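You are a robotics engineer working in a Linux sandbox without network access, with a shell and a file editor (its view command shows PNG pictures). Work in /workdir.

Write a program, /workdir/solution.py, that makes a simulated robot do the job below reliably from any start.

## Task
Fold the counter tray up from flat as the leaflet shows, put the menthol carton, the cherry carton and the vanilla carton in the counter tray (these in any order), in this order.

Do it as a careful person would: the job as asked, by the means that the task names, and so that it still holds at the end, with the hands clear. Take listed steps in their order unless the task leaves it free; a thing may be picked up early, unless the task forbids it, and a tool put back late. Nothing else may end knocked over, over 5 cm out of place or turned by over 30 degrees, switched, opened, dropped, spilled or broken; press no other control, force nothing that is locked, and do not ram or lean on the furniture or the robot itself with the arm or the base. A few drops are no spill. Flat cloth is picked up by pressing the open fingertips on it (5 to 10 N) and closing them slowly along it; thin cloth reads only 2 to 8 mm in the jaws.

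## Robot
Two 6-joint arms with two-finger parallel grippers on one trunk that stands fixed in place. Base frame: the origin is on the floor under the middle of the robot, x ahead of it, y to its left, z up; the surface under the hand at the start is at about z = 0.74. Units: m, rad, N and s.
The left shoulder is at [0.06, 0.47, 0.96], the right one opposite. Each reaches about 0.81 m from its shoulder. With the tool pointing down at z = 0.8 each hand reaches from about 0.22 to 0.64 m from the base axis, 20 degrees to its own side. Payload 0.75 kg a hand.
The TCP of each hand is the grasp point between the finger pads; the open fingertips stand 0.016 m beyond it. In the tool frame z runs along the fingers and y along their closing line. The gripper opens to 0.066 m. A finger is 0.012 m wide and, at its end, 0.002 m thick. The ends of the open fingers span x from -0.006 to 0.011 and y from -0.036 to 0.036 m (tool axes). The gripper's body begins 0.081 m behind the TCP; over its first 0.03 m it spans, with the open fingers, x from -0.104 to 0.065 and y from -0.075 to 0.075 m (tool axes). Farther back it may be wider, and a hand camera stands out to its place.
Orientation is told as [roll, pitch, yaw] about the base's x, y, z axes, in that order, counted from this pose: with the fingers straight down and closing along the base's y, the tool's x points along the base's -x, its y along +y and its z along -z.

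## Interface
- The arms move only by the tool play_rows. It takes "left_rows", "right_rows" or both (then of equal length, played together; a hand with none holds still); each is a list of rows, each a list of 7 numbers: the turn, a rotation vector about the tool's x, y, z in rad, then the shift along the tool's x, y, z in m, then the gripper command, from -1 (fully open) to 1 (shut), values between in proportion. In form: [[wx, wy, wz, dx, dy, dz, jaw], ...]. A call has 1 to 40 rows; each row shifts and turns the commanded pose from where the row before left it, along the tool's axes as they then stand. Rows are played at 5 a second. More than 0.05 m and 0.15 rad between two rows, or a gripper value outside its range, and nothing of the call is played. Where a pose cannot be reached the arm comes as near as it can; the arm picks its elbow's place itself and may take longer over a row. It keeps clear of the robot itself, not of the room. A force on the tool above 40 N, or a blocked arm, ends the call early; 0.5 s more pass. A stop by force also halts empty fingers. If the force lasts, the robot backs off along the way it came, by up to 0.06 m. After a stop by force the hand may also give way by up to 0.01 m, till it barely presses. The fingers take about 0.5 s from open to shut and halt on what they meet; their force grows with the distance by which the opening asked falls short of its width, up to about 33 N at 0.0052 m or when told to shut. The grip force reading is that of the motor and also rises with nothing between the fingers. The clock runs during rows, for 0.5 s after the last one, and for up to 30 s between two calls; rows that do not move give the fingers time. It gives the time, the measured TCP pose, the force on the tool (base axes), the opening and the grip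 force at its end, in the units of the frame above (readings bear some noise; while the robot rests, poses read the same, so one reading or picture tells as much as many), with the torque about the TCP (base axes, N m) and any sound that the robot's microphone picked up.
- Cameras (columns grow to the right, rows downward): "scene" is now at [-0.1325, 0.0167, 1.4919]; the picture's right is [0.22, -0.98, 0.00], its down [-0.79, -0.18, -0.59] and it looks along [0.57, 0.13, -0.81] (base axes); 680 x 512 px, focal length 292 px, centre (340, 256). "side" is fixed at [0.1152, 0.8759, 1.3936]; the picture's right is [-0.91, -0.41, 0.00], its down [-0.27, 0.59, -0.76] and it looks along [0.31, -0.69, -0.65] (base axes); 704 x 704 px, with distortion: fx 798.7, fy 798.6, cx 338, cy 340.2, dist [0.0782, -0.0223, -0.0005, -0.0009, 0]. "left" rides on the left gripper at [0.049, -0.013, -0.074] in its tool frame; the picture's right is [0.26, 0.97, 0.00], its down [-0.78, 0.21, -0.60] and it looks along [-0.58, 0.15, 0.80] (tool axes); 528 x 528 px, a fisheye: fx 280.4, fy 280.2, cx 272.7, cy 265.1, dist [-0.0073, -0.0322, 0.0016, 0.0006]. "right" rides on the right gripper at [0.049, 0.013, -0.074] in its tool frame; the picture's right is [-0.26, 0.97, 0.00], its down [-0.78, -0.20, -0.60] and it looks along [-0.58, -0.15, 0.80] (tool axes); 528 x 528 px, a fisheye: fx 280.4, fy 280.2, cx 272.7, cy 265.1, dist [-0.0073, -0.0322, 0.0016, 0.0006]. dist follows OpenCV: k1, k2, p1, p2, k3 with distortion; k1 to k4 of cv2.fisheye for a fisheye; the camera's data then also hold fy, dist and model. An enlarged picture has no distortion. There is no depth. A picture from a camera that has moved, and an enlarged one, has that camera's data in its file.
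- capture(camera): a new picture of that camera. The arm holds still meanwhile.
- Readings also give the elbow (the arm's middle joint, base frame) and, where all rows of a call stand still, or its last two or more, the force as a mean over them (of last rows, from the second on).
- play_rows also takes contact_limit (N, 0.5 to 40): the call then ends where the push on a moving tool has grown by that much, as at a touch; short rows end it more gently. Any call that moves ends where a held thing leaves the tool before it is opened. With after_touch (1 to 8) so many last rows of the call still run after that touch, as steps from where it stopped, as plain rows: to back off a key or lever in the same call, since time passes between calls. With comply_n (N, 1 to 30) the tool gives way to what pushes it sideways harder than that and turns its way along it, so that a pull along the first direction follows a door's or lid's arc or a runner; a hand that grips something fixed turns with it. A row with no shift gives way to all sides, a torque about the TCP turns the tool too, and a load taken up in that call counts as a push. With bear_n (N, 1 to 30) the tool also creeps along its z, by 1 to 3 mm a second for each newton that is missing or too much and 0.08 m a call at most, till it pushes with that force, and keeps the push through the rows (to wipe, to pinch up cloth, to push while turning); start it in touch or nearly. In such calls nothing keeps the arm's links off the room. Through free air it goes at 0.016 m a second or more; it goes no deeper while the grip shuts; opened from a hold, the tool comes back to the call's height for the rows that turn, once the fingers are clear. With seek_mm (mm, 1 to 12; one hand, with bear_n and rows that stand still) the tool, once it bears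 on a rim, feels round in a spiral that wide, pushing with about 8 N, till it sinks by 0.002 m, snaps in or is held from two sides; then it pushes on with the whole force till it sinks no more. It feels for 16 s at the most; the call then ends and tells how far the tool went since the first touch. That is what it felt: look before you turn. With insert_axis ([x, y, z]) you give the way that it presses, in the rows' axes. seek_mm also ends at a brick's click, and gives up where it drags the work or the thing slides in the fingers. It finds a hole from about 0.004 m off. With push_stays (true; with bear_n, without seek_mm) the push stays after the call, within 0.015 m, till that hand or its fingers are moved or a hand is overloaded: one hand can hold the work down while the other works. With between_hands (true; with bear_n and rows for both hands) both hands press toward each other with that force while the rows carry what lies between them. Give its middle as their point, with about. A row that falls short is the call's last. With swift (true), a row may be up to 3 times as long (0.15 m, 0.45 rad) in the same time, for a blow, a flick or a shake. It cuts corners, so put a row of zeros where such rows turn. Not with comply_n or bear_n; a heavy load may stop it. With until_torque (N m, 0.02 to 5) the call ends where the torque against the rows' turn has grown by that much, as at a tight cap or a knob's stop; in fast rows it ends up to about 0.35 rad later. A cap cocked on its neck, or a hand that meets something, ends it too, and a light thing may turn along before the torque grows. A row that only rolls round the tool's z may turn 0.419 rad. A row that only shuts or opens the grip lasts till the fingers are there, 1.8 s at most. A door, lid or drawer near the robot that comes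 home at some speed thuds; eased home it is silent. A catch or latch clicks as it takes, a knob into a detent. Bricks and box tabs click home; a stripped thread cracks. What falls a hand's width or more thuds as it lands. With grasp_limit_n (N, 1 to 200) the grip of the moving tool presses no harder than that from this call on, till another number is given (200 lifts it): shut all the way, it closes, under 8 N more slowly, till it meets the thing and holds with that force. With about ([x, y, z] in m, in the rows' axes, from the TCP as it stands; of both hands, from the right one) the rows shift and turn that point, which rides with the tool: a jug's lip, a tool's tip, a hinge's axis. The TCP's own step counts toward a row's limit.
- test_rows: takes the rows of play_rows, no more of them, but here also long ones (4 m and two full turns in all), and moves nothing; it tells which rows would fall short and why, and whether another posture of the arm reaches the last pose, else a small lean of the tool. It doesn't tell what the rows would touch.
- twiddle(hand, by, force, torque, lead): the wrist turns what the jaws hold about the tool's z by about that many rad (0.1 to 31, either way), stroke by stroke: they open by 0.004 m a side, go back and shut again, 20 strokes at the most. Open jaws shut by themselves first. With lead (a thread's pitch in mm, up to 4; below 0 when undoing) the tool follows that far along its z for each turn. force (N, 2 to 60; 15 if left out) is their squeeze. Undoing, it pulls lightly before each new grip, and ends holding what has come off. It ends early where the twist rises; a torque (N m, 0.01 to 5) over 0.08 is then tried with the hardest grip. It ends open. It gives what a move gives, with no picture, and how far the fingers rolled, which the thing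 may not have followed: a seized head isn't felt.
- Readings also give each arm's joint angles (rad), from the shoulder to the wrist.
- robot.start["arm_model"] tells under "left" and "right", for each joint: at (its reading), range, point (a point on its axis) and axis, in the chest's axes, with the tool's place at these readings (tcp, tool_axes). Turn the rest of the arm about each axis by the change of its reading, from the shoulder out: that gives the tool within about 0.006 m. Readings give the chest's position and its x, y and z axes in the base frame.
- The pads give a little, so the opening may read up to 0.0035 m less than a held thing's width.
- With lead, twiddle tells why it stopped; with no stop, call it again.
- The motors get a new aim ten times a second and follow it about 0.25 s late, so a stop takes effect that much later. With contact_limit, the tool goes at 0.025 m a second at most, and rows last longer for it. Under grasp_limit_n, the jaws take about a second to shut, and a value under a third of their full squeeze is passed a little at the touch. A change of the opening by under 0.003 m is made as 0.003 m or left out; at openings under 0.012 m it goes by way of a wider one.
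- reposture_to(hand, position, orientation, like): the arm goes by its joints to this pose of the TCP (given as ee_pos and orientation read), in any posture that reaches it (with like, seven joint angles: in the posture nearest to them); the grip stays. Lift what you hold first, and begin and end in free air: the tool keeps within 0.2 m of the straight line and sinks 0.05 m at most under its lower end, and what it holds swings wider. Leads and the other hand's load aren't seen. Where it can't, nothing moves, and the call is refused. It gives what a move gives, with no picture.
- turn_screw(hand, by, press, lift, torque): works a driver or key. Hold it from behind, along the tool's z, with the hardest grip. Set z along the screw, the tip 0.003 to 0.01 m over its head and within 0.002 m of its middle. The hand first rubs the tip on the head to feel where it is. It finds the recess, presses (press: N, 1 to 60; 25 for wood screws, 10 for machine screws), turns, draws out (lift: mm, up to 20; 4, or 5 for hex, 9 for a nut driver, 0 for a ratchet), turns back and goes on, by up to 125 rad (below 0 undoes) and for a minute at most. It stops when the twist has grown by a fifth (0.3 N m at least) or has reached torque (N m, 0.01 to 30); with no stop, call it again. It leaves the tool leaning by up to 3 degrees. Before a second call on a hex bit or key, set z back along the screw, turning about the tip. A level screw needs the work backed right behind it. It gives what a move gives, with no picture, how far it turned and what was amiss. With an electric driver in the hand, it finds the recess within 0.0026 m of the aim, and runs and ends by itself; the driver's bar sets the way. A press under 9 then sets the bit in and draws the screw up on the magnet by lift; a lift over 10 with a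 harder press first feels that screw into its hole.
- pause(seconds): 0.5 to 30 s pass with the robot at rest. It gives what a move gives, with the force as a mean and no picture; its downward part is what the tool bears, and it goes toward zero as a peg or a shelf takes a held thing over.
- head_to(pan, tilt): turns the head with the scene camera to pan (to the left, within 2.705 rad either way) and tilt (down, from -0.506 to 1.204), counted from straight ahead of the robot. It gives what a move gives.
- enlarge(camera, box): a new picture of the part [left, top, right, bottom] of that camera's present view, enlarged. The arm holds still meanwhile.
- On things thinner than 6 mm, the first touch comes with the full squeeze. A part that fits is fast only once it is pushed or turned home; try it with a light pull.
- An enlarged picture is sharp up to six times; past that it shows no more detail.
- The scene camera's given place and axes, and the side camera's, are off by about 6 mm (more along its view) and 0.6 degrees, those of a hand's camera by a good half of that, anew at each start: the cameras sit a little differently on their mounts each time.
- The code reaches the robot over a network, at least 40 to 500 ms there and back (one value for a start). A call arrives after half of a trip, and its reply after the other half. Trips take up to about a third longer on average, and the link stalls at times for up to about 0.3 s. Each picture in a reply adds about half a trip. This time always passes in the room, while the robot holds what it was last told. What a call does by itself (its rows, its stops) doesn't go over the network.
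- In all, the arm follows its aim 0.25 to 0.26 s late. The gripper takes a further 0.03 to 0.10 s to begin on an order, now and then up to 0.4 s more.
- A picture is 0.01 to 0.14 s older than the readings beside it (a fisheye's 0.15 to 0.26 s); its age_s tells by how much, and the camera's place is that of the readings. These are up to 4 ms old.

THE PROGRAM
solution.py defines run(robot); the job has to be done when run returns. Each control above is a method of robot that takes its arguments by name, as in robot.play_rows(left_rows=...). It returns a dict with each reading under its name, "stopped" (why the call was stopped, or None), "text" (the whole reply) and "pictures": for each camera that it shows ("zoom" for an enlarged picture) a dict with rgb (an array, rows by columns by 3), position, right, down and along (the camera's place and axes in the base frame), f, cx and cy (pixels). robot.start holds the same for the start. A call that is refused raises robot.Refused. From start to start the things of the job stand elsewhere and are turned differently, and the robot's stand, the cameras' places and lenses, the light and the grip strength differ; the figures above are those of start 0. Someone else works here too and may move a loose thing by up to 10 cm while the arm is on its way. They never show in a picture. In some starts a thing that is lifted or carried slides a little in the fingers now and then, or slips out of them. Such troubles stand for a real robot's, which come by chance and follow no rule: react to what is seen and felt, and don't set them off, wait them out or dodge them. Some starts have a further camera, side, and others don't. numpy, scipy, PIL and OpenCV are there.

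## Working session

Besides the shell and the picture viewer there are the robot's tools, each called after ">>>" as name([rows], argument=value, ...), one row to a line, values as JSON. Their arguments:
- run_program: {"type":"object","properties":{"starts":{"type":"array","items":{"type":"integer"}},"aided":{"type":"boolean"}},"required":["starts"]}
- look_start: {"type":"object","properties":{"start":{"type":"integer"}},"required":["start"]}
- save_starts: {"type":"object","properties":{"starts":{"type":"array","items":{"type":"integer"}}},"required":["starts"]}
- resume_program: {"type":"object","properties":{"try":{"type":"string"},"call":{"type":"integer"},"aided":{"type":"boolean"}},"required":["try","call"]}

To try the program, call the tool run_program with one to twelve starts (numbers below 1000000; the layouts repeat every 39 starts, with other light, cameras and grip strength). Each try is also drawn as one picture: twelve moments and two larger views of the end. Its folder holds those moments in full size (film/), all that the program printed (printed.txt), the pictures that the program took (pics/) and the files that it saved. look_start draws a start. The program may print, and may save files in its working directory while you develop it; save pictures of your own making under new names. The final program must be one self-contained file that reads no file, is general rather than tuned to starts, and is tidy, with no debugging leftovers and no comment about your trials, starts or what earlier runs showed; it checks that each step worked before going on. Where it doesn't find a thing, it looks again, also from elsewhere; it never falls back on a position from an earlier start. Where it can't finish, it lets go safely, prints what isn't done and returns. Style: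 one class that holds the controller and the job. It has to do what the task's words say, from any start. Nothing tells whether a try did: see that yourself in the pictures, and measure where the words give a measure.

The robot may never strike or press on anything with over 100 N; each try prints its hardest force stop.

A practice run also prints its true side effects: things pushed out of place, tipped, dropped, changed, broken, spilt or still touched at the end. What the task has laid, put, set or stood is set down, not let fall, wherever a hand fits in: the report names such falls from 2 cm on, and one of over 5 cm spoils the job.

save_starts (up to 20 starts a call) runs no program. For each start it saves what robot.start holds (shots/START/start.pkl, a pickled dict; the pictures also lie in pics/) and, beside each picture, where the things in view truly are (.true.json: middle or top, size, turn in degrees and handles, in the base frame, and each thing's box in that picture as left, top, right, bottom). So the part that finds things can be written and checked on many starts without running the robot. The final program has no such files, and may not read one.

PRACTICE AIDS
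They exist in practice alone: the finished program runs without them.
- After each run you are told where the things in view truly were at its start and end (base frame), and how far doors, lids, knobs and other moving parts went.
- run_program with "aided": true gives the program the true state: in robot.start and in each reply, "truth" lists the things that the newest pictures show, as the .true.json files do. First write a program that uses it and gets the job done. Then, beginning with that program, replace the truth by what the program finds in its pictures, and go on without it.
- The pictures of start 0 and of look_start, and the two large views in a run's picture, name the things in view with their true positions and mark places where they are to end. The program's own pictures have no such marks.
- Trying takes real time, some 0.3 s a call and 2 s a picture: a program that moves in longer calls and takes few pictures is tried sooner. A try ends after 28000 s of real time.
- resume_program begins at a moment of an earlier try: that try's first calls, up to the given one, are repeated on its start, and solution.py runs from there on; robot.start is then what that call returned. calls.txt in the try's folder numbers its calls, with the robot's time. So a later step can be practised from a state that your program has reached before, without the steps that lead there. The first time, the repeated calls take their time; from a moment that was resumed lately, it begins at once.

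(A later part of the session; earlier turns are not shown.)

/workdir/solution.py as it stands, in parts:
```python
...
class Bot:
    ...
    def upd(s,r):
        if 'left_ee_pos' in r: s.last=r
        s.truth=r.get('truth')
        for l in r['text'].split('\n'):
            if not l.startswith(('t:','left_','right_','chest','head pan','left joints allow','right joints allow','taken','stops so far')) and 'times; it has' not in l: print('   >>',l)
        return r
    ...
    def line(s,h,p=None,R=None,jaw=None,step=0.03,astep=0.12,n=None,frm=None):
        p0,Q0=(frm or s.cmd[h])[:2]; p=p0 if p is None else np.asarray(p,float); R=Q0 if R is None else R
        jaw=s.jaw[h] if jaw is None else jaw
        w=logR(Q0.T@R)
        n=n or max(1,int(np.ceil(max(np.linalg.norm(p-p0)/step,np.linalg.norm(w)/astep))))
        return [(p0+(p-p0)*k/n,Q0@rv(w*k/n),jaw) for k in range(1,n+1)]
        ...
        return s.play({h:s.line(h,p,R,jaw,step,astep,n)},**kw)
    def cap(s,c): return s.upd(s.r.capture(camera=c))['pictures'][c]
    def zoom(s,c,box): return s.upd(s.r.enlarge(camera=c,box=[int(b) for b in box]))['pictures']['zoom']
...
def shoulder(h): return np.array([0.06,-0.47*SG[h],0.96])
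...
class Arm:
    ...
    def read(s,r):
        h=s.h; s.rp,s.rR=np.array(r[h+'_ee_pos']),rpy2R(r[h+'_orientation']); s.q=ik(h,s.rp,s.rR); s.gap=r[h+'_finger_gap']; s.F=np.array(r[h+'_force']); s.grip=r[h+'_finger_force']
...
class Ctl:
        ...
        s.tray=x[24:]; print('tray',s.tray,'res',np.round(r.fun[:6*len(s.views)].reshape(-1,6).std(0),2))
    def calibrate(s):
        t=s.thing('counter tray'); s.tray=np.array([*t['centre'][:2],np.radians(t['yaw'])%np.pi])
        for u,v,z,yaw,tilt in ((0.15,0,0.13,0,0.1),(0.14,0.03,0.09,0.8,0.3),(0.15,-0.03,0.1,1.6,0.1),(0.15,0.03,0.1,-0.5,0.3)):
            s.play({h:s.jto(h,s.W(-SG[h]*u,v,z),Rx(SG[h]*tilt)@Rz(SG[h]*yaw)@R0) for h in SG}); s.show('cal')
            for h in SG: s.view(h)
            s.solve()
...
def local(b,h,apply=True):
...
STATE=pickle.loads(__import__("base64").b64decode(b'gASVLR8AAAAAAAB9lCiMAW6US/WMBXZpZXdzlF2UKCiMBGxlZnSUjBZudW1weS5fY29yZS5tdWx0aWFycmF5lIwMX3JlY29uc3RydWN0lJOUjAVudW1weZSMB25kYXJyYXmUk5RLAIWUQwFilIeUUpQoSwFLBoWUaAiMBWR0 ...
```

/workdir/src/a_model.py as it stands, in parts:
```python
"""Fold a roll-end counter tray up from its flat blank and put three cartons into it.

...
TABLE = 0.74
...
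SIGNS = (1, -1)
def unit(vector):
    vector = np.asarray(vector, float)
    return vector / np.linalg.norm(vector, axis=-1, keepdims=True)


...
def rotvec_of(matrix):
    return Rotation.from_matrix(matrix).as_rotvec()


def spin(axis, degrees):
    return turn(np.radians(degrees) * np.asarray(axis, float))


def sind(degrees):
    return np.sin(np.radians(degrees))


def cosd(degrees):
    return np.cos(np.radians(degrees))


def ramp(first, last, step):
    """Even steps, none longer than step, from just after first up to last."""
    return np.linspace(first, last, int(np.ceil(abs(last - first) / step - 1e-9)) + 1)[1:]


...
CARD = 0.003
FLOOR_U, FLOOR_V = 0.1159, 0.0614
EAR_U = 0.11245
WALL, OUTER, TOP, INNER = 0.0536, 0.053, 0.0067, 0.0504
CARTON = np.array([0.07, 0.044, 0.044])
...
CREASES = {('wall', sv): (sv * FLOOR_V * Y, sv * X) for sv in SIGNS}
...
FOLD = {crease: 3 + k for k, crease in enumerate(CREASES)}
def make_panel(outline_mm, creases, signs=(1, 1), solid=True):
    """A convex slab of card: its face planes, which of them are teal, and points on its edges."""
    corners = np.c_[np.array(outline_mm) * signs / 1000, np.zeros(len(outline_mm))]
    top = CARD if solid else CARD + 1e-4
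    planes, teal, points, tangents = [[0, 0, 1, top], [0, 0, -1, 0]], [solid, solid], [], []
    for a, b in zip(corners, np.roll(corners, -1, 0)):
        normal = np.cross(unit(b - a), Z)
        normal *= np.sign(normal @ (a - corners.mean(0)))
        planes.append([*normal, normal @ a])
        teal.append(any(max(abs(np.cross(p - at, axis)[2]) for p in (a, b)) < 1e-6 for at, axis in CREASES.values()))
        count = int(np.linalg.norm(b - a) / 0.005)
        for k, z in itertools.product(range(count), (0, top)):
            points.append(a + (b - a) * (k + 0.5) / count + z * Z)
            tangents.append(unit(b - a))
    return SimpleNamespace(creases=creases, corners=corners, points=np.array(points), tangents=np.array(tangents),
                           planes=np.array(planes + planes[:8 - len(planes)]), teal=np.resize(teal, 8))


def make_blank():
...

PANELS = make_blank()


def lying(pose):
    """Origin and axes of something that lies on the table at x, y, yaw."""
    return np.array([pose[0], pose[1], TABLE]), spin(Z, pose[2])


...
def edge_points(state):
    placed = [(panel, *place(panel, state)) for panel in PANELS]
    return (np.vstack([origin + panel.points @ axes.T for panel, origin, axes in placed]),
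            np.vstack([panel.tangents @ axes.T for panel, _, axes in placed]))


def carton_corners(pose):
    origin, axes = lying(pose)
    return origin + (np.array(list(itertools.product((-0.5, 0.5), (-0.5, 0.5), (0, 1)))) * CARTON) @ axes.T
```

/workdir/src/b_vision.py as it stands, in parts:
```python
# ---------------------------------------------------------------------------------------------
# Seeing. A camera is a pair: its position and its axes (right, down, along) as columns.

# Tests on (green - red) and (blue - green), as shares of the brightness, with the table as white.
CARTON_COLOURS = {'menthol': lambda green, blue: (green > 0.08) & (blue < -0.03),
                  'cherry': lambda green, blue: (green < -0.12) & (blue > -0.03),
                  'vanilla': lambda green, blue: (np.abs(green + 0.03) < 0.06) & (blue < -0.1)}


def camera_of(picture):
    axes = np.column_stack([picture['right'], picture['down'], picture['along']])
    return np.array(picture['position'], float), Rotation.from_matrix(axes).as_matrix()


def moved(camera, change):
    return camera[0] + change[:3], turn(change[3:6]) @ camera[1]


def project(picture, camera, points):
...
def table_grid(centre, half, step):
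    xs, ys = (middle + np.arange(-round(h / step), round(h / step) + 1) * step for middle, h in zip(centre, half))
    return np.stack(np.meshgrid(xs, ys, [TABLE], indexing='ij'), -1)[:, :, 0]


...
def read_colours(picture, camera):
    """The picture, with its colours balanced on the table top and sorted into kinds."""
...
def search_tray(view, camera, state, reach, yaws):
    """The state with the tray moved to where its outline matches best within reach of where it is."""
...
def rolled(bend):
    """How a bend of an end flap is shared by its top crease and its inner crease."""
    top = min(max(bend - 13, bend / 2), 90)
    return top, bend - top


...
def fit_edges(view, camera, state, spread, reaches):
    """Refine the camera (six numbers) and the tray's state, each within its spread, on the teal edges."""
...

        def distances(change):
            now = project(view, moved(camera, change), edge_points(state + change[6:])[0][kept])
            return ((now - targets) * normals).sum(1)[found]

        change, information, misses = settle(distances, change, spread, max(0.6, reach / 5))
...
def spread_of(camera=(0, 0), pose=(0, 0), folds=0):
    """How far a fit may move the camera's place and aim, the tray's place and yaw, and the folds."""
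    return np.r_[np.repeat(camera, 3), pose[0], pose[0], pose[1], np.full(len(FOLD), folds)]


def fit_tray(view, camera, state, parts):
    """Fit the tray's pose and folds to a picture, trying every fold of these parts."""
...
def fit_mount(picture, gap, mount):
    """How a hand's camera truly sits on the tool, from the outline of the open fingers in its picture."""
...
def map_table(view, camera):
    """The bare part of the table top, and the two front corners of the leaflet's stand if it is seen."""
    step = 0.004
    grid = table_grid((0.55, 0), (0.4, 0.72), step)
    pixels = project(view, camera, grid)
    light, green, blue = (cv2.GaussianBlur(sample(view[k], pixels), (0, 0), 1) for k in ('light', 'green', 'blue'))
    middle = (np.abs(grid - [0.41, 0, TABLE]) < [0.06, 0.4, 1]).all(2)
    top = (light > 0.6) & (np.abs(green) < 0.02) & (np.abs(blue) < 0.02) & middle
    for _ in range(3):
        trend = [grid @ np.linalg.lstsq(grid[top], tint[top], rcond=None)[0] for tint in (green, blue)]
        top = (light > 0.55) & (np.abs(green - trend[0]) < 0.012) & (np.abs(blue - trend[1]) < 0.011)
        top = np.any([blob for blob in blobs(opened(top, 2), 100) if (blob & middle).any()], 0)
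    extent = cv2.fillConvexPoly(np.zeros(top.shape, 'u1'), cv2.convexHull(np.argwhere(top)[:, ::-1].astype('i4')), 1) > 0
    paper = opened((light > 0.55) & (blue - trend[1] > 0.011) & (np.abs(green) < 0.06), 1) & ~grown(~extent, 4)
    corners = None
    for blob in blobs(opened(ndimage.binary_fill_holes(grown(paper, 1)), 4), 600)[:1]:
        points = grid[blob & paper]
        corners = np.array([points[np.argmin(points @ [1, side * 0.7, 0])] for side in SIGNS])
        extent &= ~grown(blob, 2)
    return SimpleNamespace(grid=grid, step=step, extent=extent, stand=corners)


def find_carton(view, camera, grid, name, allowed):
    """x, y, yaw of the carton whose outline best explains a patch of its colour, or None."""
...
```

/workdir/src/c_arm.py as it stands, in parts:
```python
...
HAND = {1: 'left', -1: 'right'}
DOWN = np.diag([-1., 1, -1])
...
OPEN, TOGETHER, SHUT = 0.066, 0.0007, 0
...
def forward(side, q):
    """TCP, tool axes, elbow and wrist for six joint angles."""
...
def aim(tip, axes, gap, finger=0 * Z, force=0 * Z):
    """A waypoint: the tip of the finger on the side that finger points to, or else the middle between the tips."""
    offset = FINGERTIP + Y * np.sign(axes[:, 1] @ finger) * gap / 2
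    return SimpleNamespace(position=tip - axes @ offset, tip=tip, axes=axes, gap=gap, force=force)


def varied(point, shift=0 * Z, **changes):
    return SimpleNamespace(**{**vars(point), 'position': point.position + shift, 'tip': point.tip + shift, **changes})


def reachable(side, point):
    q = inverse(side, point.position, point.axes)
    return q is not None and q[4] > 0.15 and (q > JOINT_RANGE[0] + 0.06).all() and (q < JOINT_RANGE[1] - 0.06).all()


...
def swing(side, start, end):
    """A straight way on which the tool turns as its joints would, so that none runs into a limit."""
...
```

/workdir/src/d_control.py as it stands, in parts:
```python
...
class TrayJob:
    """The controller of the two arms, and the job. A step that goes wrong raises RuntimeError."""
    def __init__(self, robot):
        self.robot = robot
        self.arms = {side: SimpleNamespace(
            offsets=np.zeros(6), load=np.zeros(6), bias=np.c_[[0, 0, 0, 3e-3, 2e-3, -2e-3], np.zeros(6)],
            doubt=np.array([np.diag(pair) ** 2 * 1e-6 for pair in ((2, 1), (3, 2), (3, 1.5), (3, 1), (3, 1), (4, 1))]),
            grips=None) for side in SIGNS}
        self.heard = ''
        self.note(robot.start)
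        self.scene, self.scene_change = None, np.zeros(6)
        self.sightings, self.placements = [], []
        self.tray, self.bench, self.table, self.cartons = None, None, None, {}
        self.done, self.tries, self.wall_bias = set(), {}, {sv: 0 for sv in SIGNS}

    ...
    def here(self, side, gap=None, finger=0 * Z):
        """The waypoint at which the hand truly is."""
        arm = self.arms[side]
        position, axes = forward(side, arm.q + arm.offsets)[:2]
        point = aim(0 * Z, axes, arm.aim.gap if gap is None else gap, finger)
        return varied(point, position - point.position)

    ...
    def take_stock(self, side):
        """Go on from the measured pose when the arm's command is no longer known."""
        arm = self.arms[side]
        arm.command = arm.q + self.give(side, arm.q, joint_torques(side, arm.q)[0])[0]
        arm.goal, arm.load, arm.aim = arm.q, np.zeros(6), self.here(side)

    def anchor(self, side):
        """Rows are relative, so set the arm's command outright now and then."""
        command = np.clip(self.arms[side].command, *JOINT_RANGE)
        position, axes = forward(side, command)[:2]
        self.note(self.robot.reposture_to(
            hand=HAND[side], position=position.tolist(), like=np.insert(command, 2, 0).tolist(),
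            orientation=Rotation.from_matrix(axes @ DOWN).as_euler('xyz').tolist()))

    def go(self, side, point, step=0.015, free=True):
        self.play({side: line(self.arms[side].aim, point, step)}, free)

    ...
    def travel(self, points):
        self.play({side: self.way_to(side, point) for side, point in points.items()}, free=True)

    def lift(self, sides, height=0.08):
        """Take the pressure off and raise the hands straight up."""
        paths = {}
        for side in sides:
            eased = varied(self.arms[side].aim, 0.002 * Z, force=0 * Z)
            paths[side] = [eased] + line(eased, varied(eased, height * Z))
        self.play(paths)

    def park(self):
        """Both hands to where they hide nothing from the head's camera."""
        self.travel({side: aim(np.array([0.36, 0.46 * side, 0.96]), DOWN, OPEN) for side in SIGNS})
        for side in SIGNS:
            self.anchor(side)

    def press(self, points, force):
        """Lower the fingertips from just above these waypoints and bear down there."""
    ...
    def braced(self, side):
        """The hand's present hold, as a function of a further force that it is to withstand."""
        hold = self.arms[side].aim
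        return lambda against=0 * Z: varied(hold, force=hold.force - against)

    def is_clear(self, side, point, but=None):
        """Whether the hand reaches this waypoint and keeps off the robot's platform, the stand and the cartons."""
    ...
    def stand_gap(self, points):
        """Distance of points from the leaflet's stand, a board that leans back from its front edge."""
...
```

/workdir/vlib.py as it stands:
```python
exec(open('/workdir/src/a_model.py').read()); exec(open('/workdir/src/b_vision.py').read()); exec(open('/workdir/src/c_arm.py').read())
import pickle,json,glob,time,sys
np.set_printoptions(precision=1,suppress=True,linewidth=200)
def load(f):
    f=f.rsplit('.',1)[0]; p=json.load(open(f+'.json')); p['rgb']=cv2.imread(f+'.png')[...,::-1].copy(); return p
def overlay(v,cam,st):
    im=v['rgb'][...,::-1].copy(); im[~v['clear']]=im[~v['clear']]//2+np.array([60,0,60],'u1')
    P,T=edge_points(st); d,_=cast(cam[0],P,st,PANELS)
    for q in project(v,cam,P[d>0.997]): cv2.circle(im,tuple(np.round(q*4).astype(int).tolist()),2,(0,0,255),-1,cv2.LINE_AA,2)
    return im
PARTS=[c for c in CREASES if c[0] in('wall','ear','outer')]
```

View /workdir/v/a.png

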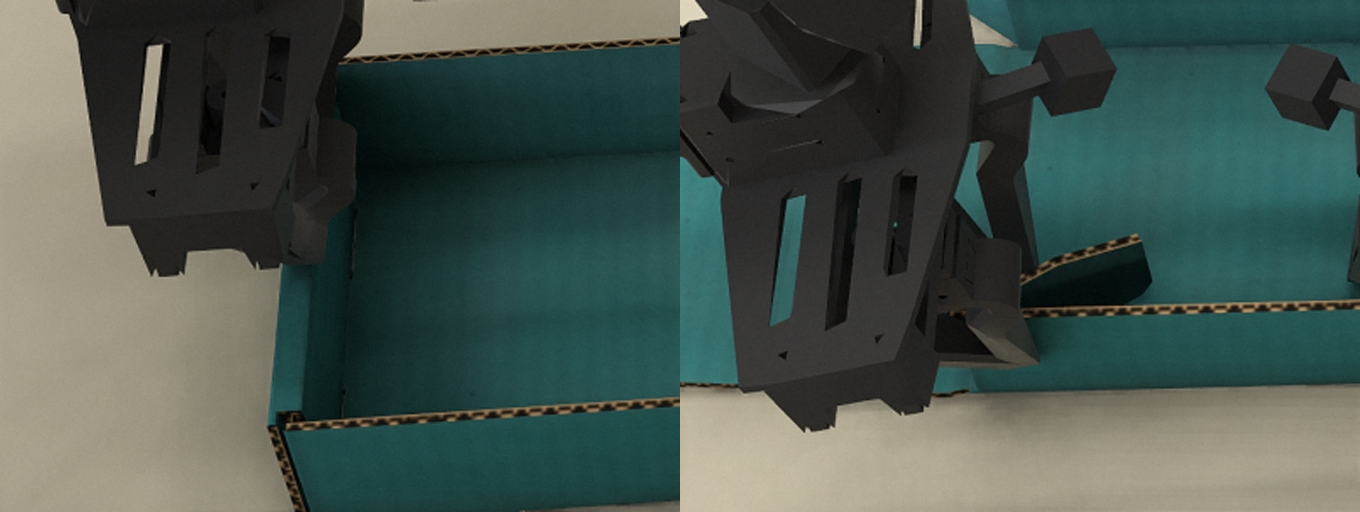

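```bash
cd /workdir; python3 - <<'E'
s=open('src/a_model.py').read()
s=s.replace("""    planes, teal, points, tangents = [[0, 0, 1, top], [0, 0, -1, 0]], [solid, solid], [], []
""","""    planes, teal, edges = [[0, 0, 1, top], [0, 0, -1, 0]], [solid, solid], []
""").replace("""        for k, z in itertools.product(range(count), (0, top)):
            points.append(a + (b - a) * (k + 0.5) / count + z * Z)
            tangents.append(unit(b - a))
    return SimpleNamespace(creases=creases, corners=corners, points=np.array(points), tangents=np.array(tangents),
""","""        edges += [(a + (b - a) * (k + 0.5) / count + z * Z, unit(b - a), teal[-1]) for k in range(count) for z in (0, top)]
    points, tangents, on_crease = map(np.array, zip(*edges))
    return SimpleNamespace(creases=creases, corners=corners, points=points, tangents=tangents, on_crease=on_crease,
""").replace("""PANELS = make_blank()
""","""PANELS = make_blank()
ON_CREASE = np.concatenate([panel.on_crease for panel in PANELS])
""")
open('src/a_model.py','w').write(s)
s=open('src/b_vision.py').read()
s=s.replace("""
        def distances(change):
            now = project(view, moved(camera, change), edge_points(state + change[6:])[0][kept])
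""","""        # The outside of a crease is rounded, so its outline lies a little within the slabs.
        inset = (points - outward) * ON_CREASE[:, None]

        def distances(change):
            now = project(view, moved(camera, change), (edge_points(state + change[6:])[0] + inset)[kept])
""")
open('src/b_vision.py','w').write(s)
E
cat > src/e_sense.py <<'E'
    # -- Looking ------------------------------------------------------------------------------

    def at(self, u, v, z):
        return lying(self.tray)[0] + self.way(u, v, z)

    def way(self, u, v, z=0):
        return spin(Z, self.tray[2]) @ [u, v, z]

    def angle(self, *crease):
        return self.tray[FOLD[crease]]

    def head_view(self, centre, half):
        """An enlarged picture from the head of a rectangle on the table, and its calibrated camera."""
        camera = moved(camera_of(self.scene), self.scene_change)
        pixels = project(self.scene, camera, table_grid(centre, half, 0.01).reshape(-1, 3))
        size = np.array(self.scene['rgb'].shape[1::-1])
        box = size * min((np.ptp(pixels, axis=0) / size).max(), 1)
        corner = np.clip((pixels.min(0) + pixels.max(0) - box) / 2, 0, size - box)
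        reply = self.robot.enlarge(camera='scene', box=np.r_[corner, corner + box].astype(int).tolist())
        return read_colours(self.note(reply)['pictures']['zoom'], camera), camera

    def hand_camera(self, side, q, offsets, mount_change):
        position, axes = forward(side, q + offsets)[:2]
        mount = moved(self.arms[side].mount, mount_change)
        return position + axes @ mount[0], axes @ mount[1]

    def hand_view(self, side):
        arm = self.arms[side]
        picture = self.note(self.robot.capture(camera=HAND[side]))['pictures'][HAND[side]]
        camera = self.hand_camera(side, arm.q, arm.offsets, arm.mount_change)
        return read_colours(picture, camera), camera

    def on_table(self, point, margin=0.):
        cell = np.round((point[:2] - self.table.grid[0, 0, :2]) / self.table.step).astype(int)
        return (cell >= 0).all() and (cell < self.table.room.shape).all() and self.table.room[tuple(cell)] > margin

    def survey(self):
        """With the hands parked: map the table, and find the cartons and the tray."""
        view, camera = self.head_view((0.52, 0), (0.28, 0.6))
        self.table = map_table(view, camera)
        grid = table_grid((0.52, 0), (0.32, 0.66), 0.002)
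        found = {name: find_carton(view, camera, grid, name, self.on_table) for name in CARTON_COLOURS}
        self.cartons.update({name: pose for name, pose in found.items() if pose is not None})
        self.unseen = [name for name, pose in found.items() if pose is None]
        if self.tray is None or not self.look_at_tray(True):
            folds = np.zeros(len(FOLD)) if self.tray is None else self.tray[3:]
            self.tray = search_tray(view, camera, np.r_[0.42, 0, 90, folds], (0.25, 0.5), np.arange(0, 180, 4))
            if not self.look_at_tray(True):
                raise RuntimeError('the tray was not found')

    def look_at_tray(self, folds_too=False):
        """Follow the tray from where it was, and tell whether the picture bears the result out."""
        state = self.tray
        for _ in range(2):
            view, camera = self.head_view(state[:2] + [0.02, 0], (0.16, 0.27))
            before, state = state, search_tray(view, camera, state, (0.12, 0.12), state[2] + np.arange(-24, 25, 4))
            if np.linalg.norm(state[:2] - before[:2]) < 0.04:
                break
        parts = [crease for crease in CREASES if crease[0] in ('wall', 'outer')]
        parts += [crease for crease in CREASES if crease[0] == 'ear' and self.angle('outer', crease[1]) < 15]
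        fit = fit_tray(view, camera, state, parts if folds_too and 'squared' in self.done else [])
        if fit.share < 0.6:
            return False
        self.tray = fit.state
        if 'squared' not in self.done:
            self.tray[3:] = 0
        self.last_view = view, camera
        return True

    def follow_tray(self, within=0.012):
        """Look again in the course of a step, which can go on only if the tray has hardly moved."""
        before = self.tray
        if not self.look_at_tray():
            raise RuntimeError('the tray is not to be seen')
        if np.linalg.norm(self.tray[:2] - before[:2]) > within or abs(self.tray[2] - before[2]) > 6:
            raise RuntimeError('the tray has been moved')

    # -- Calibrating --------------------------------------------------------------------------

    def wake(self):
        """Measure how the hands' cameras sit, park the hands and turn the head to the table."""
        for side, arm in self.arms.items():
            picture = self.robot.start['pictures'][HAND[side]]
            position, axes = forward(side, arm.q)[:2]
            lens = camera_of(picture)
            arm.mount = (lens[0] - position) @ axes, axes.T @ lens[1]
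            arm.mount_change, information = fit_mount(picture, arm.gap, arm.mount)
            arm.mount_prior = arm.mount_change, np.linalg.cholesky(information).T
            arm.aim = self.here(side, OPEN)
            self.take_stock(side)
            self.anchor(side)
        self.park()
        self.note(self.robot.head_to(pan=0, tilt=0.95))
        self.scene = self.note(self.robot.capture(camera='scene'))['pictures']['scene']

    def sight(self, side, view, camera):
        """Keep where a camera (side 0 is the head's) stands to the flat blank, if it sees enough of it."""
        fit = fit_edges(view, camera, self.tray, spread_of(camera=(0.03, 0.05)), (30, 20, 12, 8, 5, 3, 3))
        if fit.count > 80 and fit.share > 0.6:
            floor = np.repeat((0.001, 0.004) if side else (1e-4, 1e-4), 3)
            covariance = 4 * np.linalg.inv(fit.information) + np.diag(floor ** 2)
            self.sightings.append(SimpleNamespace(
                side=side, q=self.arms[side].q if side else None, camera=fit.camera, tray=self.tray[:3].copy(),
                placement=len(self.placements) - 1, weights=np.linalg.cholesky(np.linalg.inv(covariance)).T))

    def adjust(self):
        """Find the joints' offsets, the cameras' mounts and the blank's places that agree with all sightings."""
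        def unpack(x):
            return {1: (x[:6], x[6:12]), -1: (x[12:18], x[18:24])}, x[24:30], x[30:].reshape(-1, 3)

        def misses(x):
            arms, scene, placements = unpack(x)
            terms = [scene / np.repeat((0.01, 0.012), 3)]
            for side, (offsets, mount) in arms.items():
                expected, weights = self.arms[side].mount_prior
                terms += [offsets / np.repeat((0.015, 0.04), 3), weights @ (mount - expected)]
            for seen in self.sightings:
                position, axes = (self.hand_camera(seen.side, seen.q, *arms[seen.side]) if seen.side
                                  else moved(camera_of(self.scene), scene))
                origin, frame = lying(seen.tray)
                placement = placements[seen.placement]
                position, axes = origin + frame @ local(placement, position), spin(Z, seen.tray[2] - placement[2]) @ axes
                terms.append(seen.weights @ np.r_[position - seen.camera[0], rotvec_of(axes @ seen.camera[1].T)])
            return np.concatenate(terms)

        start = np.concatenate([part for arm in self.arms.values() for part in (arm.offsets, arm.mount_change)]
                               + [self.scene_change, *self.placements])
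        result = least_squares(misses, start, loss='soft_l1', f_scale=2.5, x_scale='jac', max_nfev=15)
        arms, self.scene_change, placements = unpack(result.x)
        self.placements, self.tray[:3] = list(placements), placements[-1]
        for side, arm in self.arms.items():
            arm.offsets, arm.mount_change = arms[side]
            arm.aim = self.here(side)

    def calibrate(self, stage, count):
        """Look at the flat blank from this many poses of each hand, and fit the arms and the cameras to that."""
        kept = len(self.sightings)
        self.placements.append(self.tray[:3].copy())
        self.sight(0, *self.last_view)
        for aside, back, height, yaw, outward, backward in VIEWS[:count]:
            points = {}
            for side in SIGNS:
                tip = [np.clip(self.tray[0] - back, 0.3, 0.42), side * np.clip(side * self.tray[1] + aside, 0, 0.5), TABLE + height]
                point = aim(np.array(tip), spin(-side * X, outward) @ spin(-Y, backward) @ spin(-side * Z, yaw) @ DOWN, OPEN)
                if self.is_clear(side, point):
                    points[side] = point
            if points:
                self.travel(points)
                for side in points:
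                    self.sight(side, *self.hand_view(side))
                self.adjust()
        self.park()
        try:
            self.follow_tray(within=0.004)
        except RuntimeError:
            del self.sightings[kept:]
            raise
        if not all(sum(seen.side == side for seen in self.sightings) >= 2 for side in SIGNS):
            raise RuntimeError('a hand saw too little of the blank')
        self.done.add(stage)

E
cat > src/f_fold.py <<'E'
    # -- Bringing the tray to where both hands can work on it -----------------------------------

    def choose_bench(self):
        """The x, y, yaw for the tray that keeps it on the table, off the stand and within reach."""
        def cost(pose):
            origin, axes = lying(pose)
            far = origin + np.array([(u, -0.115, 0) for u in (-0.15, -0.05, 0.05, 0.15)]) @ axes.T
            near = origin + np.array([(u, 0.115, 0) for u in (-0.12, 0.12)]) @ axes.T
            floor = origin + np.array([(u, FLOOR_V, 0) for u in (-FLOOR_U, FLOOR_U)]) @ axes.T
            return (abs(pose[0] - 0.39) + abs(pose[1]) / 2 + abs(pose[2] - 90) / 1000
                    + 3 * max(0.05 - self.stand_gap(far).min(), 0) + 4 * max(0.265 - near[:, 0].min(), 0)
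                    + sum(0.02 for corner in floor for margin in (0, 0.01, 0.02) if not self.on_table(corner, margin)))

        return np.array(min(itertools.product(np.arange(0.37, 0.431, 0.005), np.arange(-0.04, 0.041, 0.02),
                                              range(78, 103, 4)), key=cost))

    def off_bench(self):
        """Whether the tray lies too far from its place; the fine calibration needs it closer than the folding."""
        slack = np.array([0.012, 0.03, 7] if 'squared' in self.done else [0.006, 0.015, 3])
        return (np.abs(self.tray[:3] - self.bench) > slack).any()

    def drag_points(self, side, poses, spots):
        """For each of these spots on the tray at which the hand can follow it along poses: its waypoints."""
        found = {}
        for spot in spots:
            for lean, yaw in itertools.product((10, 20, 30), (-90, 0, 90)):
                tips = [origin + axes @ [*spot, CARD] for origin, axes in map(lying, poses)]
                toward = unit(np.cross(Z, shoulder(side) - tips[len(tips) // 2]))
                axes = spin(toward, lean) @ spin(-side * Z, yaw) @ DOWN
                path = [aim(tip, axes, TOGETHER) for tip in tips]
                if all(self.is_clear(side, point) for point in path) and reachable(side, varied(path[0], 0.09 * Z)):
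                    found[spot, lean, yaw] = path
        return found

    def drag_tray(self, goal):
        """Slide the tray along under the fingertips: with both hands it turns too, with one it only shifts."""
        poses = np.linspace(self.tray[:3], goal, 5)
        flat = max(self.angle('wall', sv) for sv in SIGNS) < 30
        spots = [(0.142, 0), (0.142, -0.04), (0.085, 0), (0.085, -0.04), (0.085, 0.04), (0.03, -0.04)] if flat else [(0.06, 0)]
        paths = None
        if abs(goal[2] - self.tray[2]) > 2:
            left, right = (self.drag_points(side, poses, [(side * u, v) for u, v in spots]) for side in SIGNS)
            pairs = sorted(itertools.product(left, right), key=lambda pair: pair[1][0][0] - pair[0][0][0])
            paths = next(({1: left[a], -1: right[b]} for a, b in pairs
                          if min(map(apart, left[a], right[b])) > 0.045), None)
        poses[:, 2] = self.tray[2]
        for share, side in itertools.product((1, 0.5), sorted(SIGNS, key=lambda side: -side * self.tray[1])):
            if paths is None:
                singles = self.drag_points(side, poses[0] + share * (poses - poses[0]),
                                           [(0, 0)] + [(s * u, v) for u, v in spots for s in (side, -side)])
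                paths = next(({side: path} for path in singles.values()), None)
        if paths is None:
            raise RuntimeError('the tray is out of reach')
        self.travel({side: varied(path[0], 0.07 * Z) for side, path in paths.items()})
        self.follow_tray()
        self.press({side: path[0] for side, path in paths.items()}, 14)
        slides = {}
        count = 2 + int(max(np.linalg.norm(path[-1].tip - path[0].tip) for path in paths.values()) / 0.012)
        for side, path in paths.items():
            hold, shifts = self.arms[side].aim, np.array([point.tip - path[0].tip for point in path])
            shifts = np.array([np.interp(np.linspace(0, 4, count + 1), range(5), column) for column in shifts.T]).T
            slides[side] = [varied(hold, shift, force=hold.force + 3 * unit(shift - last + 1e-9 * Z))
                            for last, shift in zip(shifts, shifts[1:])] + [varied(hold, shifts[-1])]
        self.play(slides)
        self.lift(paths)

    # -- Folding --------------------------------------------------------------------------------

    def tool(self, out, tilt, nose, lean=0):
        """Tool axes that close along out and turn the nose to nose; the wrist leans to out by tilt, to nose by lean."""
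        across = out * cosd(tilt) - Z * sind(tilt)
        along = -(out * sind(tilt) + Z * cosd(tilt))
        across *= -np.sign(np.cross(across, along) @ nose)
        along = along * cosd(lean) - nose * sind(lean)
        return np.c_[np.cross(across, along), across, along]

    def least_lean(self, side, path_for, least=0):
        """The smallest lean to the hand's own side with which it reaches all of path_for(lean)."""
        for lean in range(least, 41, 5):
            if all(reachable(side, point) for point in path_for(lean)):
                return lean
        raise RuntimeError('the tray is out of reach')

    def hold_down(self, side, u, v, axes, force, others=None):
        """Pin the card to the table with shut fingers, while the other hand may go to wait at a waypoint."""
        self.travel({side: aim(self.at(u, v, 0.075), axes, TOGETHER), **(others or {})})
        self.follow_tray()
        self.press({side: aim(self.at(u, v, CARD), axes, TOGETHER)}, force)
        self.follow_tray()
        return self.braced(side)

    def pin_far_wall(self, side, u, others=None):
        def point(lean, z=0.):
            return aim(self.at(u, -0.078, z), self.tool(self.way(0, 1), -5, self.way(-side, 0), -lean), TOGETHER)

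        lean = self.least_lean(side, lambda lean: [point(lean), point(lean, 0.1)], 10)
        return self.hold_down(side, u, -0.078, point(lean).axes, 21, others)

    def near_edge(self, side, pivot, angle, beyond=0., push=0., rise=0., tilt=10, depth=0., lean=0):
        """A waypoint for the outer finger's pad on the blank's near edge, as that swings up about the far crease."""
        out, up = (self.way(0, cosd(a), sind(a)) for a in (angle, angle + 90))
        axes = self.tool(self.way(0, 1), tilt, self.way(-side, 0), -lean)
        tip = pivot + out * (2 * FLOOR_V + WALL + beyond) + axes[:, 2] * depth - self.way(0, 0.096 * depth)
        return aim(tip, axes, 0.04, self.way(0, 1), rise * up - push * (out + self.way(0.11 * side, 0)))

    def crack(self):
        """Start the far crease: pin the far wall, and lift the near edge by the friction of a finger pushed on it."""
        side, other, u = -1, 1, -0.06

        def beside(z):
            return varied(self.near_edge(side, self.at(u, -FLOOR_V, 0), 0, 0.005), z * Z)

        brace = self.pin_far_wall(other, 0.01, {side: beside(0.075)})
        self.go(side, beside(0.008), 0.012)
        self.go(side, beside(-0.002), 0.004, free=False)
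        arm = self.arms[side]
        arm.goal = arm.q
        pivot = self.at(u, -FLOOR_V, self.here(side, finger=self.way(0, 1)).tip[2] - TABLE + 0.0003)
        outward, gap = self.way(-0.11, 1), arm.gap

        def play(points, shares):
            self.play({side: points, other: [brace(-outward * push * share) for share in shares]})

        def edge(*numbers):
            return self.near_edge(side, pivot, *numbers)

        push = 9
        play([edge(0, 0.003, 0, -1), edge(0, 0, 0, -2), edge(0, -0.001, push / 2, -2), edge(0, -0.002, push, -3)],
             (0, 0, 0.25, 0.5))
        # The finger gives a little under the push, which tells that the push has arrived.
        while arm.gap - gap < 0.0015 and push < 12:
            push += 1.5
            play([edge(0, -0.002, push, -3)], [0.5])
        play([edge(a, -0.002, push, min(2.5, 0.2 * a)) for a in (0, 0, *ramp(0, 32, 2))]
             + [edge(a, -0.002, push) for a in ramp(32, 10, 2.5)], [0.5])
        play([edge(10), edge(10, 0.005), edge(10, 0.01)], (0.25, 0))
        self.lift(SIGNS)

    def raise_near_wall(self):
        """Pin the far wall so that the rest tips up, get a finger under the near wall, grip that and fold it over."""
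        side, other, u = -1, 1, -0.06
        start = np.clip(self.angle('wall', -1) - 3, 3, 25)

        def edge(*numbers):
            return self.near_edge(side, self.at(u, -FLOOR_V, 0.002), *numbers)

        def forked(floor, wall, lean, force=0., gap=SHUT):
            tip = self.at(u, -FLOOR_V, 0.003) + sum(length * self.way(0, cosd(a), sind(a))
                                                    for length, a in ((2 * FLOOR_V, floor), (0.017, wall)))
            axes = self.tool(self.way(0, 1), 90 - wall, self.way(-side, 0), -lean)
            return aim(tip + self.way(0, 0.0015) * (gap > 0), axes, gap, self.way(0, 1), -force * Z)

        def lifting(angle):
            push = np.interp(angle, [start, start + 3, 30, 40], [0, 4, 4, 0])
            tilt, depth, leaning = (np.interp(angle, [start, max(start + 3, 17), 45], values)
                                    for values in ((20, 20, 40), (0.01, 0.012, 0.037), (0, 0, lean)))
            return edge(angle, -0.0005 * push, push, 2.5, tilt, depth, leaning)

        lean = self.least_lean(side, lambda lean: [forked(0, 133, lean), forked(0, 75, lean), forked(45, 50, lean)])
        self.pin_far_wall(other, 0.01, {side: varied(edge(0, 0.008, 0, 0, 12), 0.11 * Z)})
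        self.go(side, edge(start, 0.008, 0, 0, 14, 0.01))
        self.play({side: [edge(start, 0.004, 0, 0, 20, 0.01), edge(start, 0, 0, 0, 20, 0.01)]
                   + [lifting(a) for a in ramp(start, 45, 2.5)]})
        self.play({side: [forked(45, 47, lean, 0, gap) for gap in (0.03, 0.02, 0.012, 0.005, SHUT, SHUT, SHUT)]})
        self.arms[side].grips = 'card'
        self.play({side: [forked(a, a + 2, lean) for a in (*ramp(45, 55, 2.5), *ramp(55, 35, 5))]})
        self.lift([other], 0.04)
        self.go(other, varied(self.arms[other].aim, self.way(0.19 * other, 0, 0.14)), 0.03)
        corners = [(35, 37), (20, 55), (0, 75), (0, 95), (0, 115), (0, 133)]
        self.play({side: [forked(floor, wall, lean, np.interp(wall, [50, 130], [2, 9]))
                          for a, b in zip(corners, corners[1:]) for floor, wall in np.linspace(a, b, 6)[1:]]})
        let_go = varied(forked(0, 70, lean), gap=0.024)
        self.play({side: [forked(0, wall, lean, 2) for wall in ramp(133, 70, 6)] + [let_go] * 2})
        self.arms[side].grips = None
        self.go(side, varied(let_go, 0.06 * self.way(0, cosd(70), sind(70))))

    def work_wall(self, sv, hold_v, first):
        """Pin the floor with one hand and bring the other to first(side, axes), outside a long wall."""
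        side = 1 if self.tray[1] > -0.01 else -1
        axes = {s: self.tool(self.way(0, 1), 0, self.way(s, 0), 25) for s in SIGNS}
        self.hold_down(-side, -0.03 * side, sv * hold_v, axes[-side], 22)
        point = first(side, axes[side])
        self.travel({side: varied(point, self.way(0.03 * side, 0, 0.07))})
        self.go(side, point)
        return side, axes[side]

    def on_wall(self, side, sv, angle, radius):
        """A point on the outside of a long wall at this fold, and the direction that folds it further."""
        along, inward = (self.way(0, sv * cosd(a), sind(a)) for a in (angle, angle + 90))
        return self.at(0.02 * side, sv * FLOOR_V, CARD / 2) + along * radius - inward * CARD / 2, inward

    def scoop_wall(self, sv):
        """Swing a long wall that has been started up past upright, on the pad of one open finger."""
        start = max(self.angle('wall', sv) - 4, 8)

        def point(side, axes, angle, share=1., clear=0.):
            edge, inward = self.on_wall(side, sv, angle, np.interp(angle, [80, 95], [WALL, 0.044]) + clear)
            depth = np.interp(angle, [8, 20, 80, 95], [0.002, 0.01, 0.012, 0])
            force = 6 * inward + self.way(0, -sv) * np.interp(angle, [20, 70], [6, 0])
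            return aim(edge - depth * Z, axes, np.interp(angle, [30, 70], [0.06, 0.03]), self.way(0, sv), force * share)

        side, axes = self.work_wall(sv, 0.02, lambda side, axes: point(side, axes, start, 0, 0.008))
        brace = self.braced(-side)
        path = [point(side, axes, start, share) for share in (0, 0.5, 1)] + [point(side, axes, a) for a in ramp(start, 104, 6)]
        path += [point(side, axes, a, 0, 0.003) for a in ramp(104, 45, 10)]
        self.play({side: path, -side: [brace(0.5 * p.force * [1, 1, 0]) for p in path]})
        self.lift(SIGNS)

    def crease_wall(self, sv):
        """Press a long wall far over a few times, so that it springs back no farther than upright."""
        def point(side, axes, angle, force=0., radius=0.045):
            tip, inward = self.on_wall(side, sv, angle, radius)
            return aim(tip - inward * CARD / 2, axes, TOGETHER, force=inward * min(force, 7) - Z * max(force - 7, 0))

        wall = self.angle('wall', sv)
        start, rounds = min(wall - 20, 55), self.tries[self.crease_wall.__name__, sv]
        side, axes = self.work_wall(sv, -0.02, lambda side, axes: point(side, axes, start, 0, 0.048))
        for cycle in range(3 if wall < 80 else 1):
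            force = min(16 + 3 * (cycle + rounds), 28)
            self.play({side: [point(side, axes, a, np.interp(a, [65, 125, 135, 146], [0, 7, 7, force]), 0.045 + 0.003 * (a > 135))
                              for a in (*ramp(start, 130, 10), *ramp(130, 146, 4), 146, 146, 146, 146)]})
            self.play({side: [point(side, axes, a) for a in (146, 135, 125, 110, 100, 90, 80, 70, 60)]})
        self.go(side, varied(self.arms[side].aim, self.way(0.04 * side, 0, 0.06)))
        self.lift([-side])

    def fold_ear(self, su, sv):
        """Sweep an ear round into the tray and pinch it against its wall, which the other hand props outward."""
        side, out = su, self.way(0, sv)

        def propping(tilt):
            return self.tool(out, tilt, self.way(-side, 0), 18)

        self.hold_down(-side, -0.012 * su, sv * 0.03, propping(0), 18)
        hold = self.arms[-side].aim
        props = [aim(hold.tip, propping(tilt), TOGETHER, force=hold.force) for tilt in (0, 4, 8, 11)]
        self.play({-side: props[1:]})
        self.follow_tray()
        axes = self.tool(self.way(0, sv), 0, self.way(su, 0), 12)

        def inner_finger(u, v, gap):
            return aim(self.at(su * u, sv * v, 0.027), axes, gap, -out)

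        def sweeping(angle):
            v = FLOOR_V + 0.006 - 0.036 * sind(angle)
            return inner_finger(EAR_U + 0.036 * cosd(angle), v, np.clip(0.092 - v, 0.01, 0.056))

        def pinching(gap):
            return inner_finger(0.095, 0.067 - gap, gap)

        start = np.clip(self.angle('ear', su, sv) - 35, -85, 20)
        self.travel({side: varied(sweeping(start), 0.06 * Z)})
        self.go(side, sweeping(start))
        self.play({side: [sweeping(a) for a in ramp(start, 120, 15)]})
        self.play({side: [pinching(gap) for gap in (0.045, 0.036, 0.03, 0.021, 0.012, 0.012, 0.012)]})
        self.play({side: [pinching(0.03), pinching(0.036)] + [varied(sweeping(a)) for a in (120, 105, 90, 75, 60, 45)]})
        self.lift([side], 0.06)
        self.play({-side: props[::-2]})
        self.lift([-side])

    def grip_wall(self, side, sv):
        """Take a long wall between the fingers; gives the waypoint for a fold of the wall and a tilt of the tray."""
        def point(fold, force=0., tilt=0., gap=SHUT):
            reach = self.way(0, sv * (2 * FLOOR_V + 0.0185 * cosd(fold)), CARD / 2 + 0.0185 * sind(fold))
            tip = self.at(0.03 * side, -sv * FLOOR_V, 0) + spin(self.way(sv, 0), tilt) @ reach
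            return aim(tip, self.tool(self.way(0, sv), 90 - fold - tilt, self.way(-side, 0), -20), gap, force=-force * Z)

        fold = min(self.angle('wall', sv), 86)
        self.travel({side: varied(point(fold, gap=0.045), self.way(0, 0.006 * sv, 0.06))})
        self.follow_tray()
        self.go(side, varied(point(fold, gap=0.045), 0.002 * Z))
        self.play({side: [point(fold, gap=gap) for gap in (0.035, 0.025, 0.015, 0.005, SHUT, SHUT, SHUT)]})
        self.arms[side].grips = 'card'
        return point

    def release_wall(self, side, point, sv):
        fold = UPRIGHT + 1 + self.wall_bias[sv]
        self.play({side: [point(fold - short, 5) for short in (4, 2, 0, 0)]
                   + [point(fold, 2, 0, gap) for gap in (0.004, 0.01, 0.02, 0.03, 0.045)]})
        self.arms[side].grips = None
        self.lift([side])

    def set_wall(self, sv):
        """Stand a long wall just short of upright, where its ears fit under the top of the end wall."""
        if ('set', sv) in self.done:
            self.wall_bias[sv] = np.clip(self.wall_bias[sv] + UPRIGHT - self.angle('wall', sv), -4, 6)
        side = -1 if self.angle('outer', -1) < 15 else 1
        self.release_wall(side, self.grip_wall(side, sv), sv)
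        self.done.add(('set', sv))

    def raise_end(self, su):
        """Tilt the tray by its near wall, get a finger under an end flap and swing that up."""
        side, out = su, self.way(su, 0)
        wall = self.grip_wall(-side, 1)
        self.follow_tray()

        def finger(tip, tilt=28, force=0 * Z):
            return aim(tip, self.tool(out, tilt, self.way(0, -1)), 0.04, out, force)

        def swinging(angle):
            along, up = (self.way(su * cosd(a), 0, sind(a)) for a in (angle, angle + 90))
            crease = self.at(su * (FLOOR_U + CARD / 2), np.interp(angle, [10, 50], [0.015, 0]), 0)
            return finger(crease + along * np.interp(angle, [3, 12, 40, 70], [0.1, 0.097, 0.089, 0.08]),
                          np.interp(angle, [12, 45, 90], [28, 38, 8]), 1.5 * up)

        self.play({-side: [wall(86, 0, tilt) for tilt in (0, 4, 8, 12, 15)]})
        self.travel({side: finger(self.at(su * 0.24, 0.015, 0.07))})
        self.go(side, finger(self.at(su * 0.24, 0.015, 0.006)))
        self.go(side, finger(self.at(su * 0.219, 0.015, 0.006)), 0.01)
        self.play({side: [swinging(a) for a in (4, 5, 6, 7, 8, 8)],
                   -side: [wall(86, force, tilt) for force, tilt in ((0, 12), (0, 8), (0, 4), (2, 0), (8, 0), (13, 0))]})
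        self.play({side: [swinging(a) for a in (*ramp(8, 92, 6), *ramp(92, 30, 9))]})
        self.go(side, varied(self.arms[side].aim, 0.07 * unit(out + Z), force=0 * Z))
        self.release_wall(-side, wall, 1)

    def roll_end(self, su):
        """Roll an end flap over the ears, and push its inner wall home with a finger that slides upward on it."""
        side, out = su, self.way(su, 0)
        brace = self.hold_down(-side, -0.015 * su, 0, self.tool(self.way(0, 1), 0, -out, 22), 22)

        def along(angle):
            return self.way(su * cosd(angle), 0, sind(angle))

        def on_flap(outer, bend, radius):
            return (self.at(su * FLOOR_U, 0, CARD / 2) + OUTER * along(outer) + TOP * along(outer + rolled(bend)[0])
                    + radius * along(outer + bend) + CARD / 2 * along(outer + bend - 90))

        def finger(tip, tilt, force=0 * Z):
            return aim(tip + 0.001 * out, self.tool(out, tilt, self.way(0, -1)), 0.06, -out, force)

        first = finger(on_flap(32, 0, 0.035) + 0.01 * out, 32)
        self.travel({side: varied(first, 0.05 * Z + 0.02 * out)})
        self.go(side, first)
        self.play({side: [finger(on_flap(outer, 0, 0.033), 35) for outer in ramp(30, 90, 8)] + [
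            finger(on_flap(90, bend, np.interp(bend, [90, 150], [0.033, 0.045])),
                   np.interp(bend, [0, 90, 120, 150], [35, 30, 15, 5]), 3 * along(180 + bend))
            for bend in (*ramp(0, 120, 10), *ramp(120, 158, 6.5))]})
        pushes = np.repeat([min(3 + 3.5 * k, 16) for k in range(1, 9)], 3)
        start = on_flap(90, 158, 0.045)
        self.play({side: [finger(start + (0.0022 * out + 0.0012 * Z) * (k // 3 + 1), np.interp(k, [0, 15], [5, 2]),
                                 push * (out + 0.55 * Z)) for k, push in enumerate(pushes)],
                   -side: [brace(0.8 * push * out) for push in pushes]})
        self.arms[side].goal = self.arms[side].q
        home = self.here(side, finger=-out)
        self.play({side: [varied(home, force=push * out) for push in (12, 8, 4, 2)]
                   + [varied(home, -back * out) for back in (0.002, 0.005, 0.01)],
                   -side: [brace(0.8 * push * out) for push in (12, 8, 4, 2, 0)]})
        self.lift(SIGNS)

    def seat_end(self, su):
        """Press on the top of a rolled end till its tabs click into the floor."""
        side, axes = su, self.tool(self.way(0, 1), 0, self.way(su, 0))
        self.travel({side: aim(self.at(su * 0.11, 0, 0.11), axes, 0.02)})
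        self.follow_tray()
        self.press({side: aim(self.at(su * 0.11, 0, 0.058), axes, 0.02)}, 22)
        self.lift([side], 0.05)
        if 'click' in self.heard or self.tries[self.seat_end.__name__, su] > 1:
            self.done.add(('seated', su))

E
cat > src/g_job.py <<'E'
    # -- The cartons ----------------------------------------------------------------------------

    def in_the_way(self, pose):
        """Whether a carton at this pose would meet the tray on its way to the bench, or the hands at work there."""
        zones = [(at, size) for at in np.linspace(self.tray[:3], self.bench, 6) for size in ((0.24, 0.075), (0.18, 0.125))]
        zones += [(np.r_[at[:2], self.tray[2]], size) for at, size in zones]
        zones += [(self.bench, (0.275, 0.07)), (self.bench, (0.2, 0.15))]
        corners = carton_corners(pose)
        corners = np.vstack([corners, corners.mean(0)])
        return any((np.abs(local(at, corners)[:, :2]) < size).all(1).any() for at, size in zones)

    def spare_places(self, name):
        """Free places on the table for a carton, the nearest and handiest first."""
        pose = self.cartons[name]
        others = [other for key, other in self.cartons.items() if key != name]
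        places = [np.array([x, y, 0]) for x in np.arange(0.29, 0.56, 0.04) for y in np.arange(-0.51, 0.52, 0.03)]
        places.sort(key=lambda at: np.linalg.norm(at[:2] - pose[:2]) + 0.5 * abs(at[0] - 0.4))
        return (at for at in places
                if self.on_table(at, 0.06) and all(np.linalg.norm(at[:2] - other[:2]) > 0.11 for other in others)
                and not any(self.in_the_way(at + [dx, dy, 0]) for dx in (-0.02, 0.02) for dy in (-0.025, 0.025)))

    def grip_on(self, pose, grip, gap, height=0.):
        """The waypoint for a carton at this pose; grip is the hand's turn, pitch and roll against the carton."""
        half_turn, pitch, roll = grip
        axes = spin(Z, pose[2] + half_turn) @ spin(Y, pitch) @ spin(X, roll) @ DOWN
        return aim(lying(pose)[0] + Z * (height + CARTON[2] - 0.019), axes, gap)

    def plan_move(self, name, places, height, sides=SIGNS):
        """A hand, a grip and a place with which a carton can be taken and set down, or None."""
        pose = self.cartons[name]
        gap = 0.056 if self.slot_of(pose) is not None else OPEN
        rolls = (0,) if height else (0, 10, -10, 20, -20)
        grips = sorted(itertools.product((0, 180), (0, 12, -12, 24, -24, 36, -36), rolls),
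                       key=lambda grip: abs(grip[1]) + 2 * abs(grip[2]))

        def suits(side, at, grip, gap, height):
            return all(self.is_clear(side, self.grip_on(at, grip, gap, height + up), name) for up in (0, 0.045, 0.09))

        takes = [(side, grip) for grip in grips for side in sorted(sides, key=lambda side: -side * pose[1])
                 if suits(side, pose, grip, gap, 0)][:12]
        for at, (side, grip) in itertools.product(places, takes):
            for turned in (0, 180):
                goal = at + [0, 0, turned - grip[0]]
                if suits(side, goal, grip, 0.052, height):
                    return side, grip, goal, gap
        return None

    def carry_path(self, side, name, end):
        """From where the hand holds a carton to a waypoint, as low as the tray and the other cartons allow."""
        path = swing(side, self.arms[side].aim, end)
        path = [point for a, b in zip([self.arms[side].aim] + path, path) for point in line(a, b, 0.02)]
        heights = []
        for point in path:
            near_tray = (np.abs(local(self.tray, point.tip)[:2]) < (0.2 if self.is_folded() else 0.31, 0.145)).all()
            near_carton = any(np.linalg.norm(pose[:2] - point.tip[:2]) < 0.12 for key, pose in self.cartons.items() if key != name)
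            heights.append(0.075 if near_tray and 'squared' in self.done else 0.062 if near_carton else 0.018)
        base = TABLE + CARTON[2] - 0.019
        path = [varied(point, Z * (base + height - point.tip[2])) for point, height in zip(path, heights)]
        return line(self.arms[side].aim, path[0]) + [p for a, b in zip(path, path[1:]) for p in line(a, b, 0.025)]

    def move_carton(self, name, side, grip, goal, gap, height):
        """Take a carton, checking by the hand's camera that it is still there, and set it down gently at goal."""
        pose, arm = self.cartons[name], self.arms[side]
        floor = CARD if self.slot_of(pose) is not None else 0
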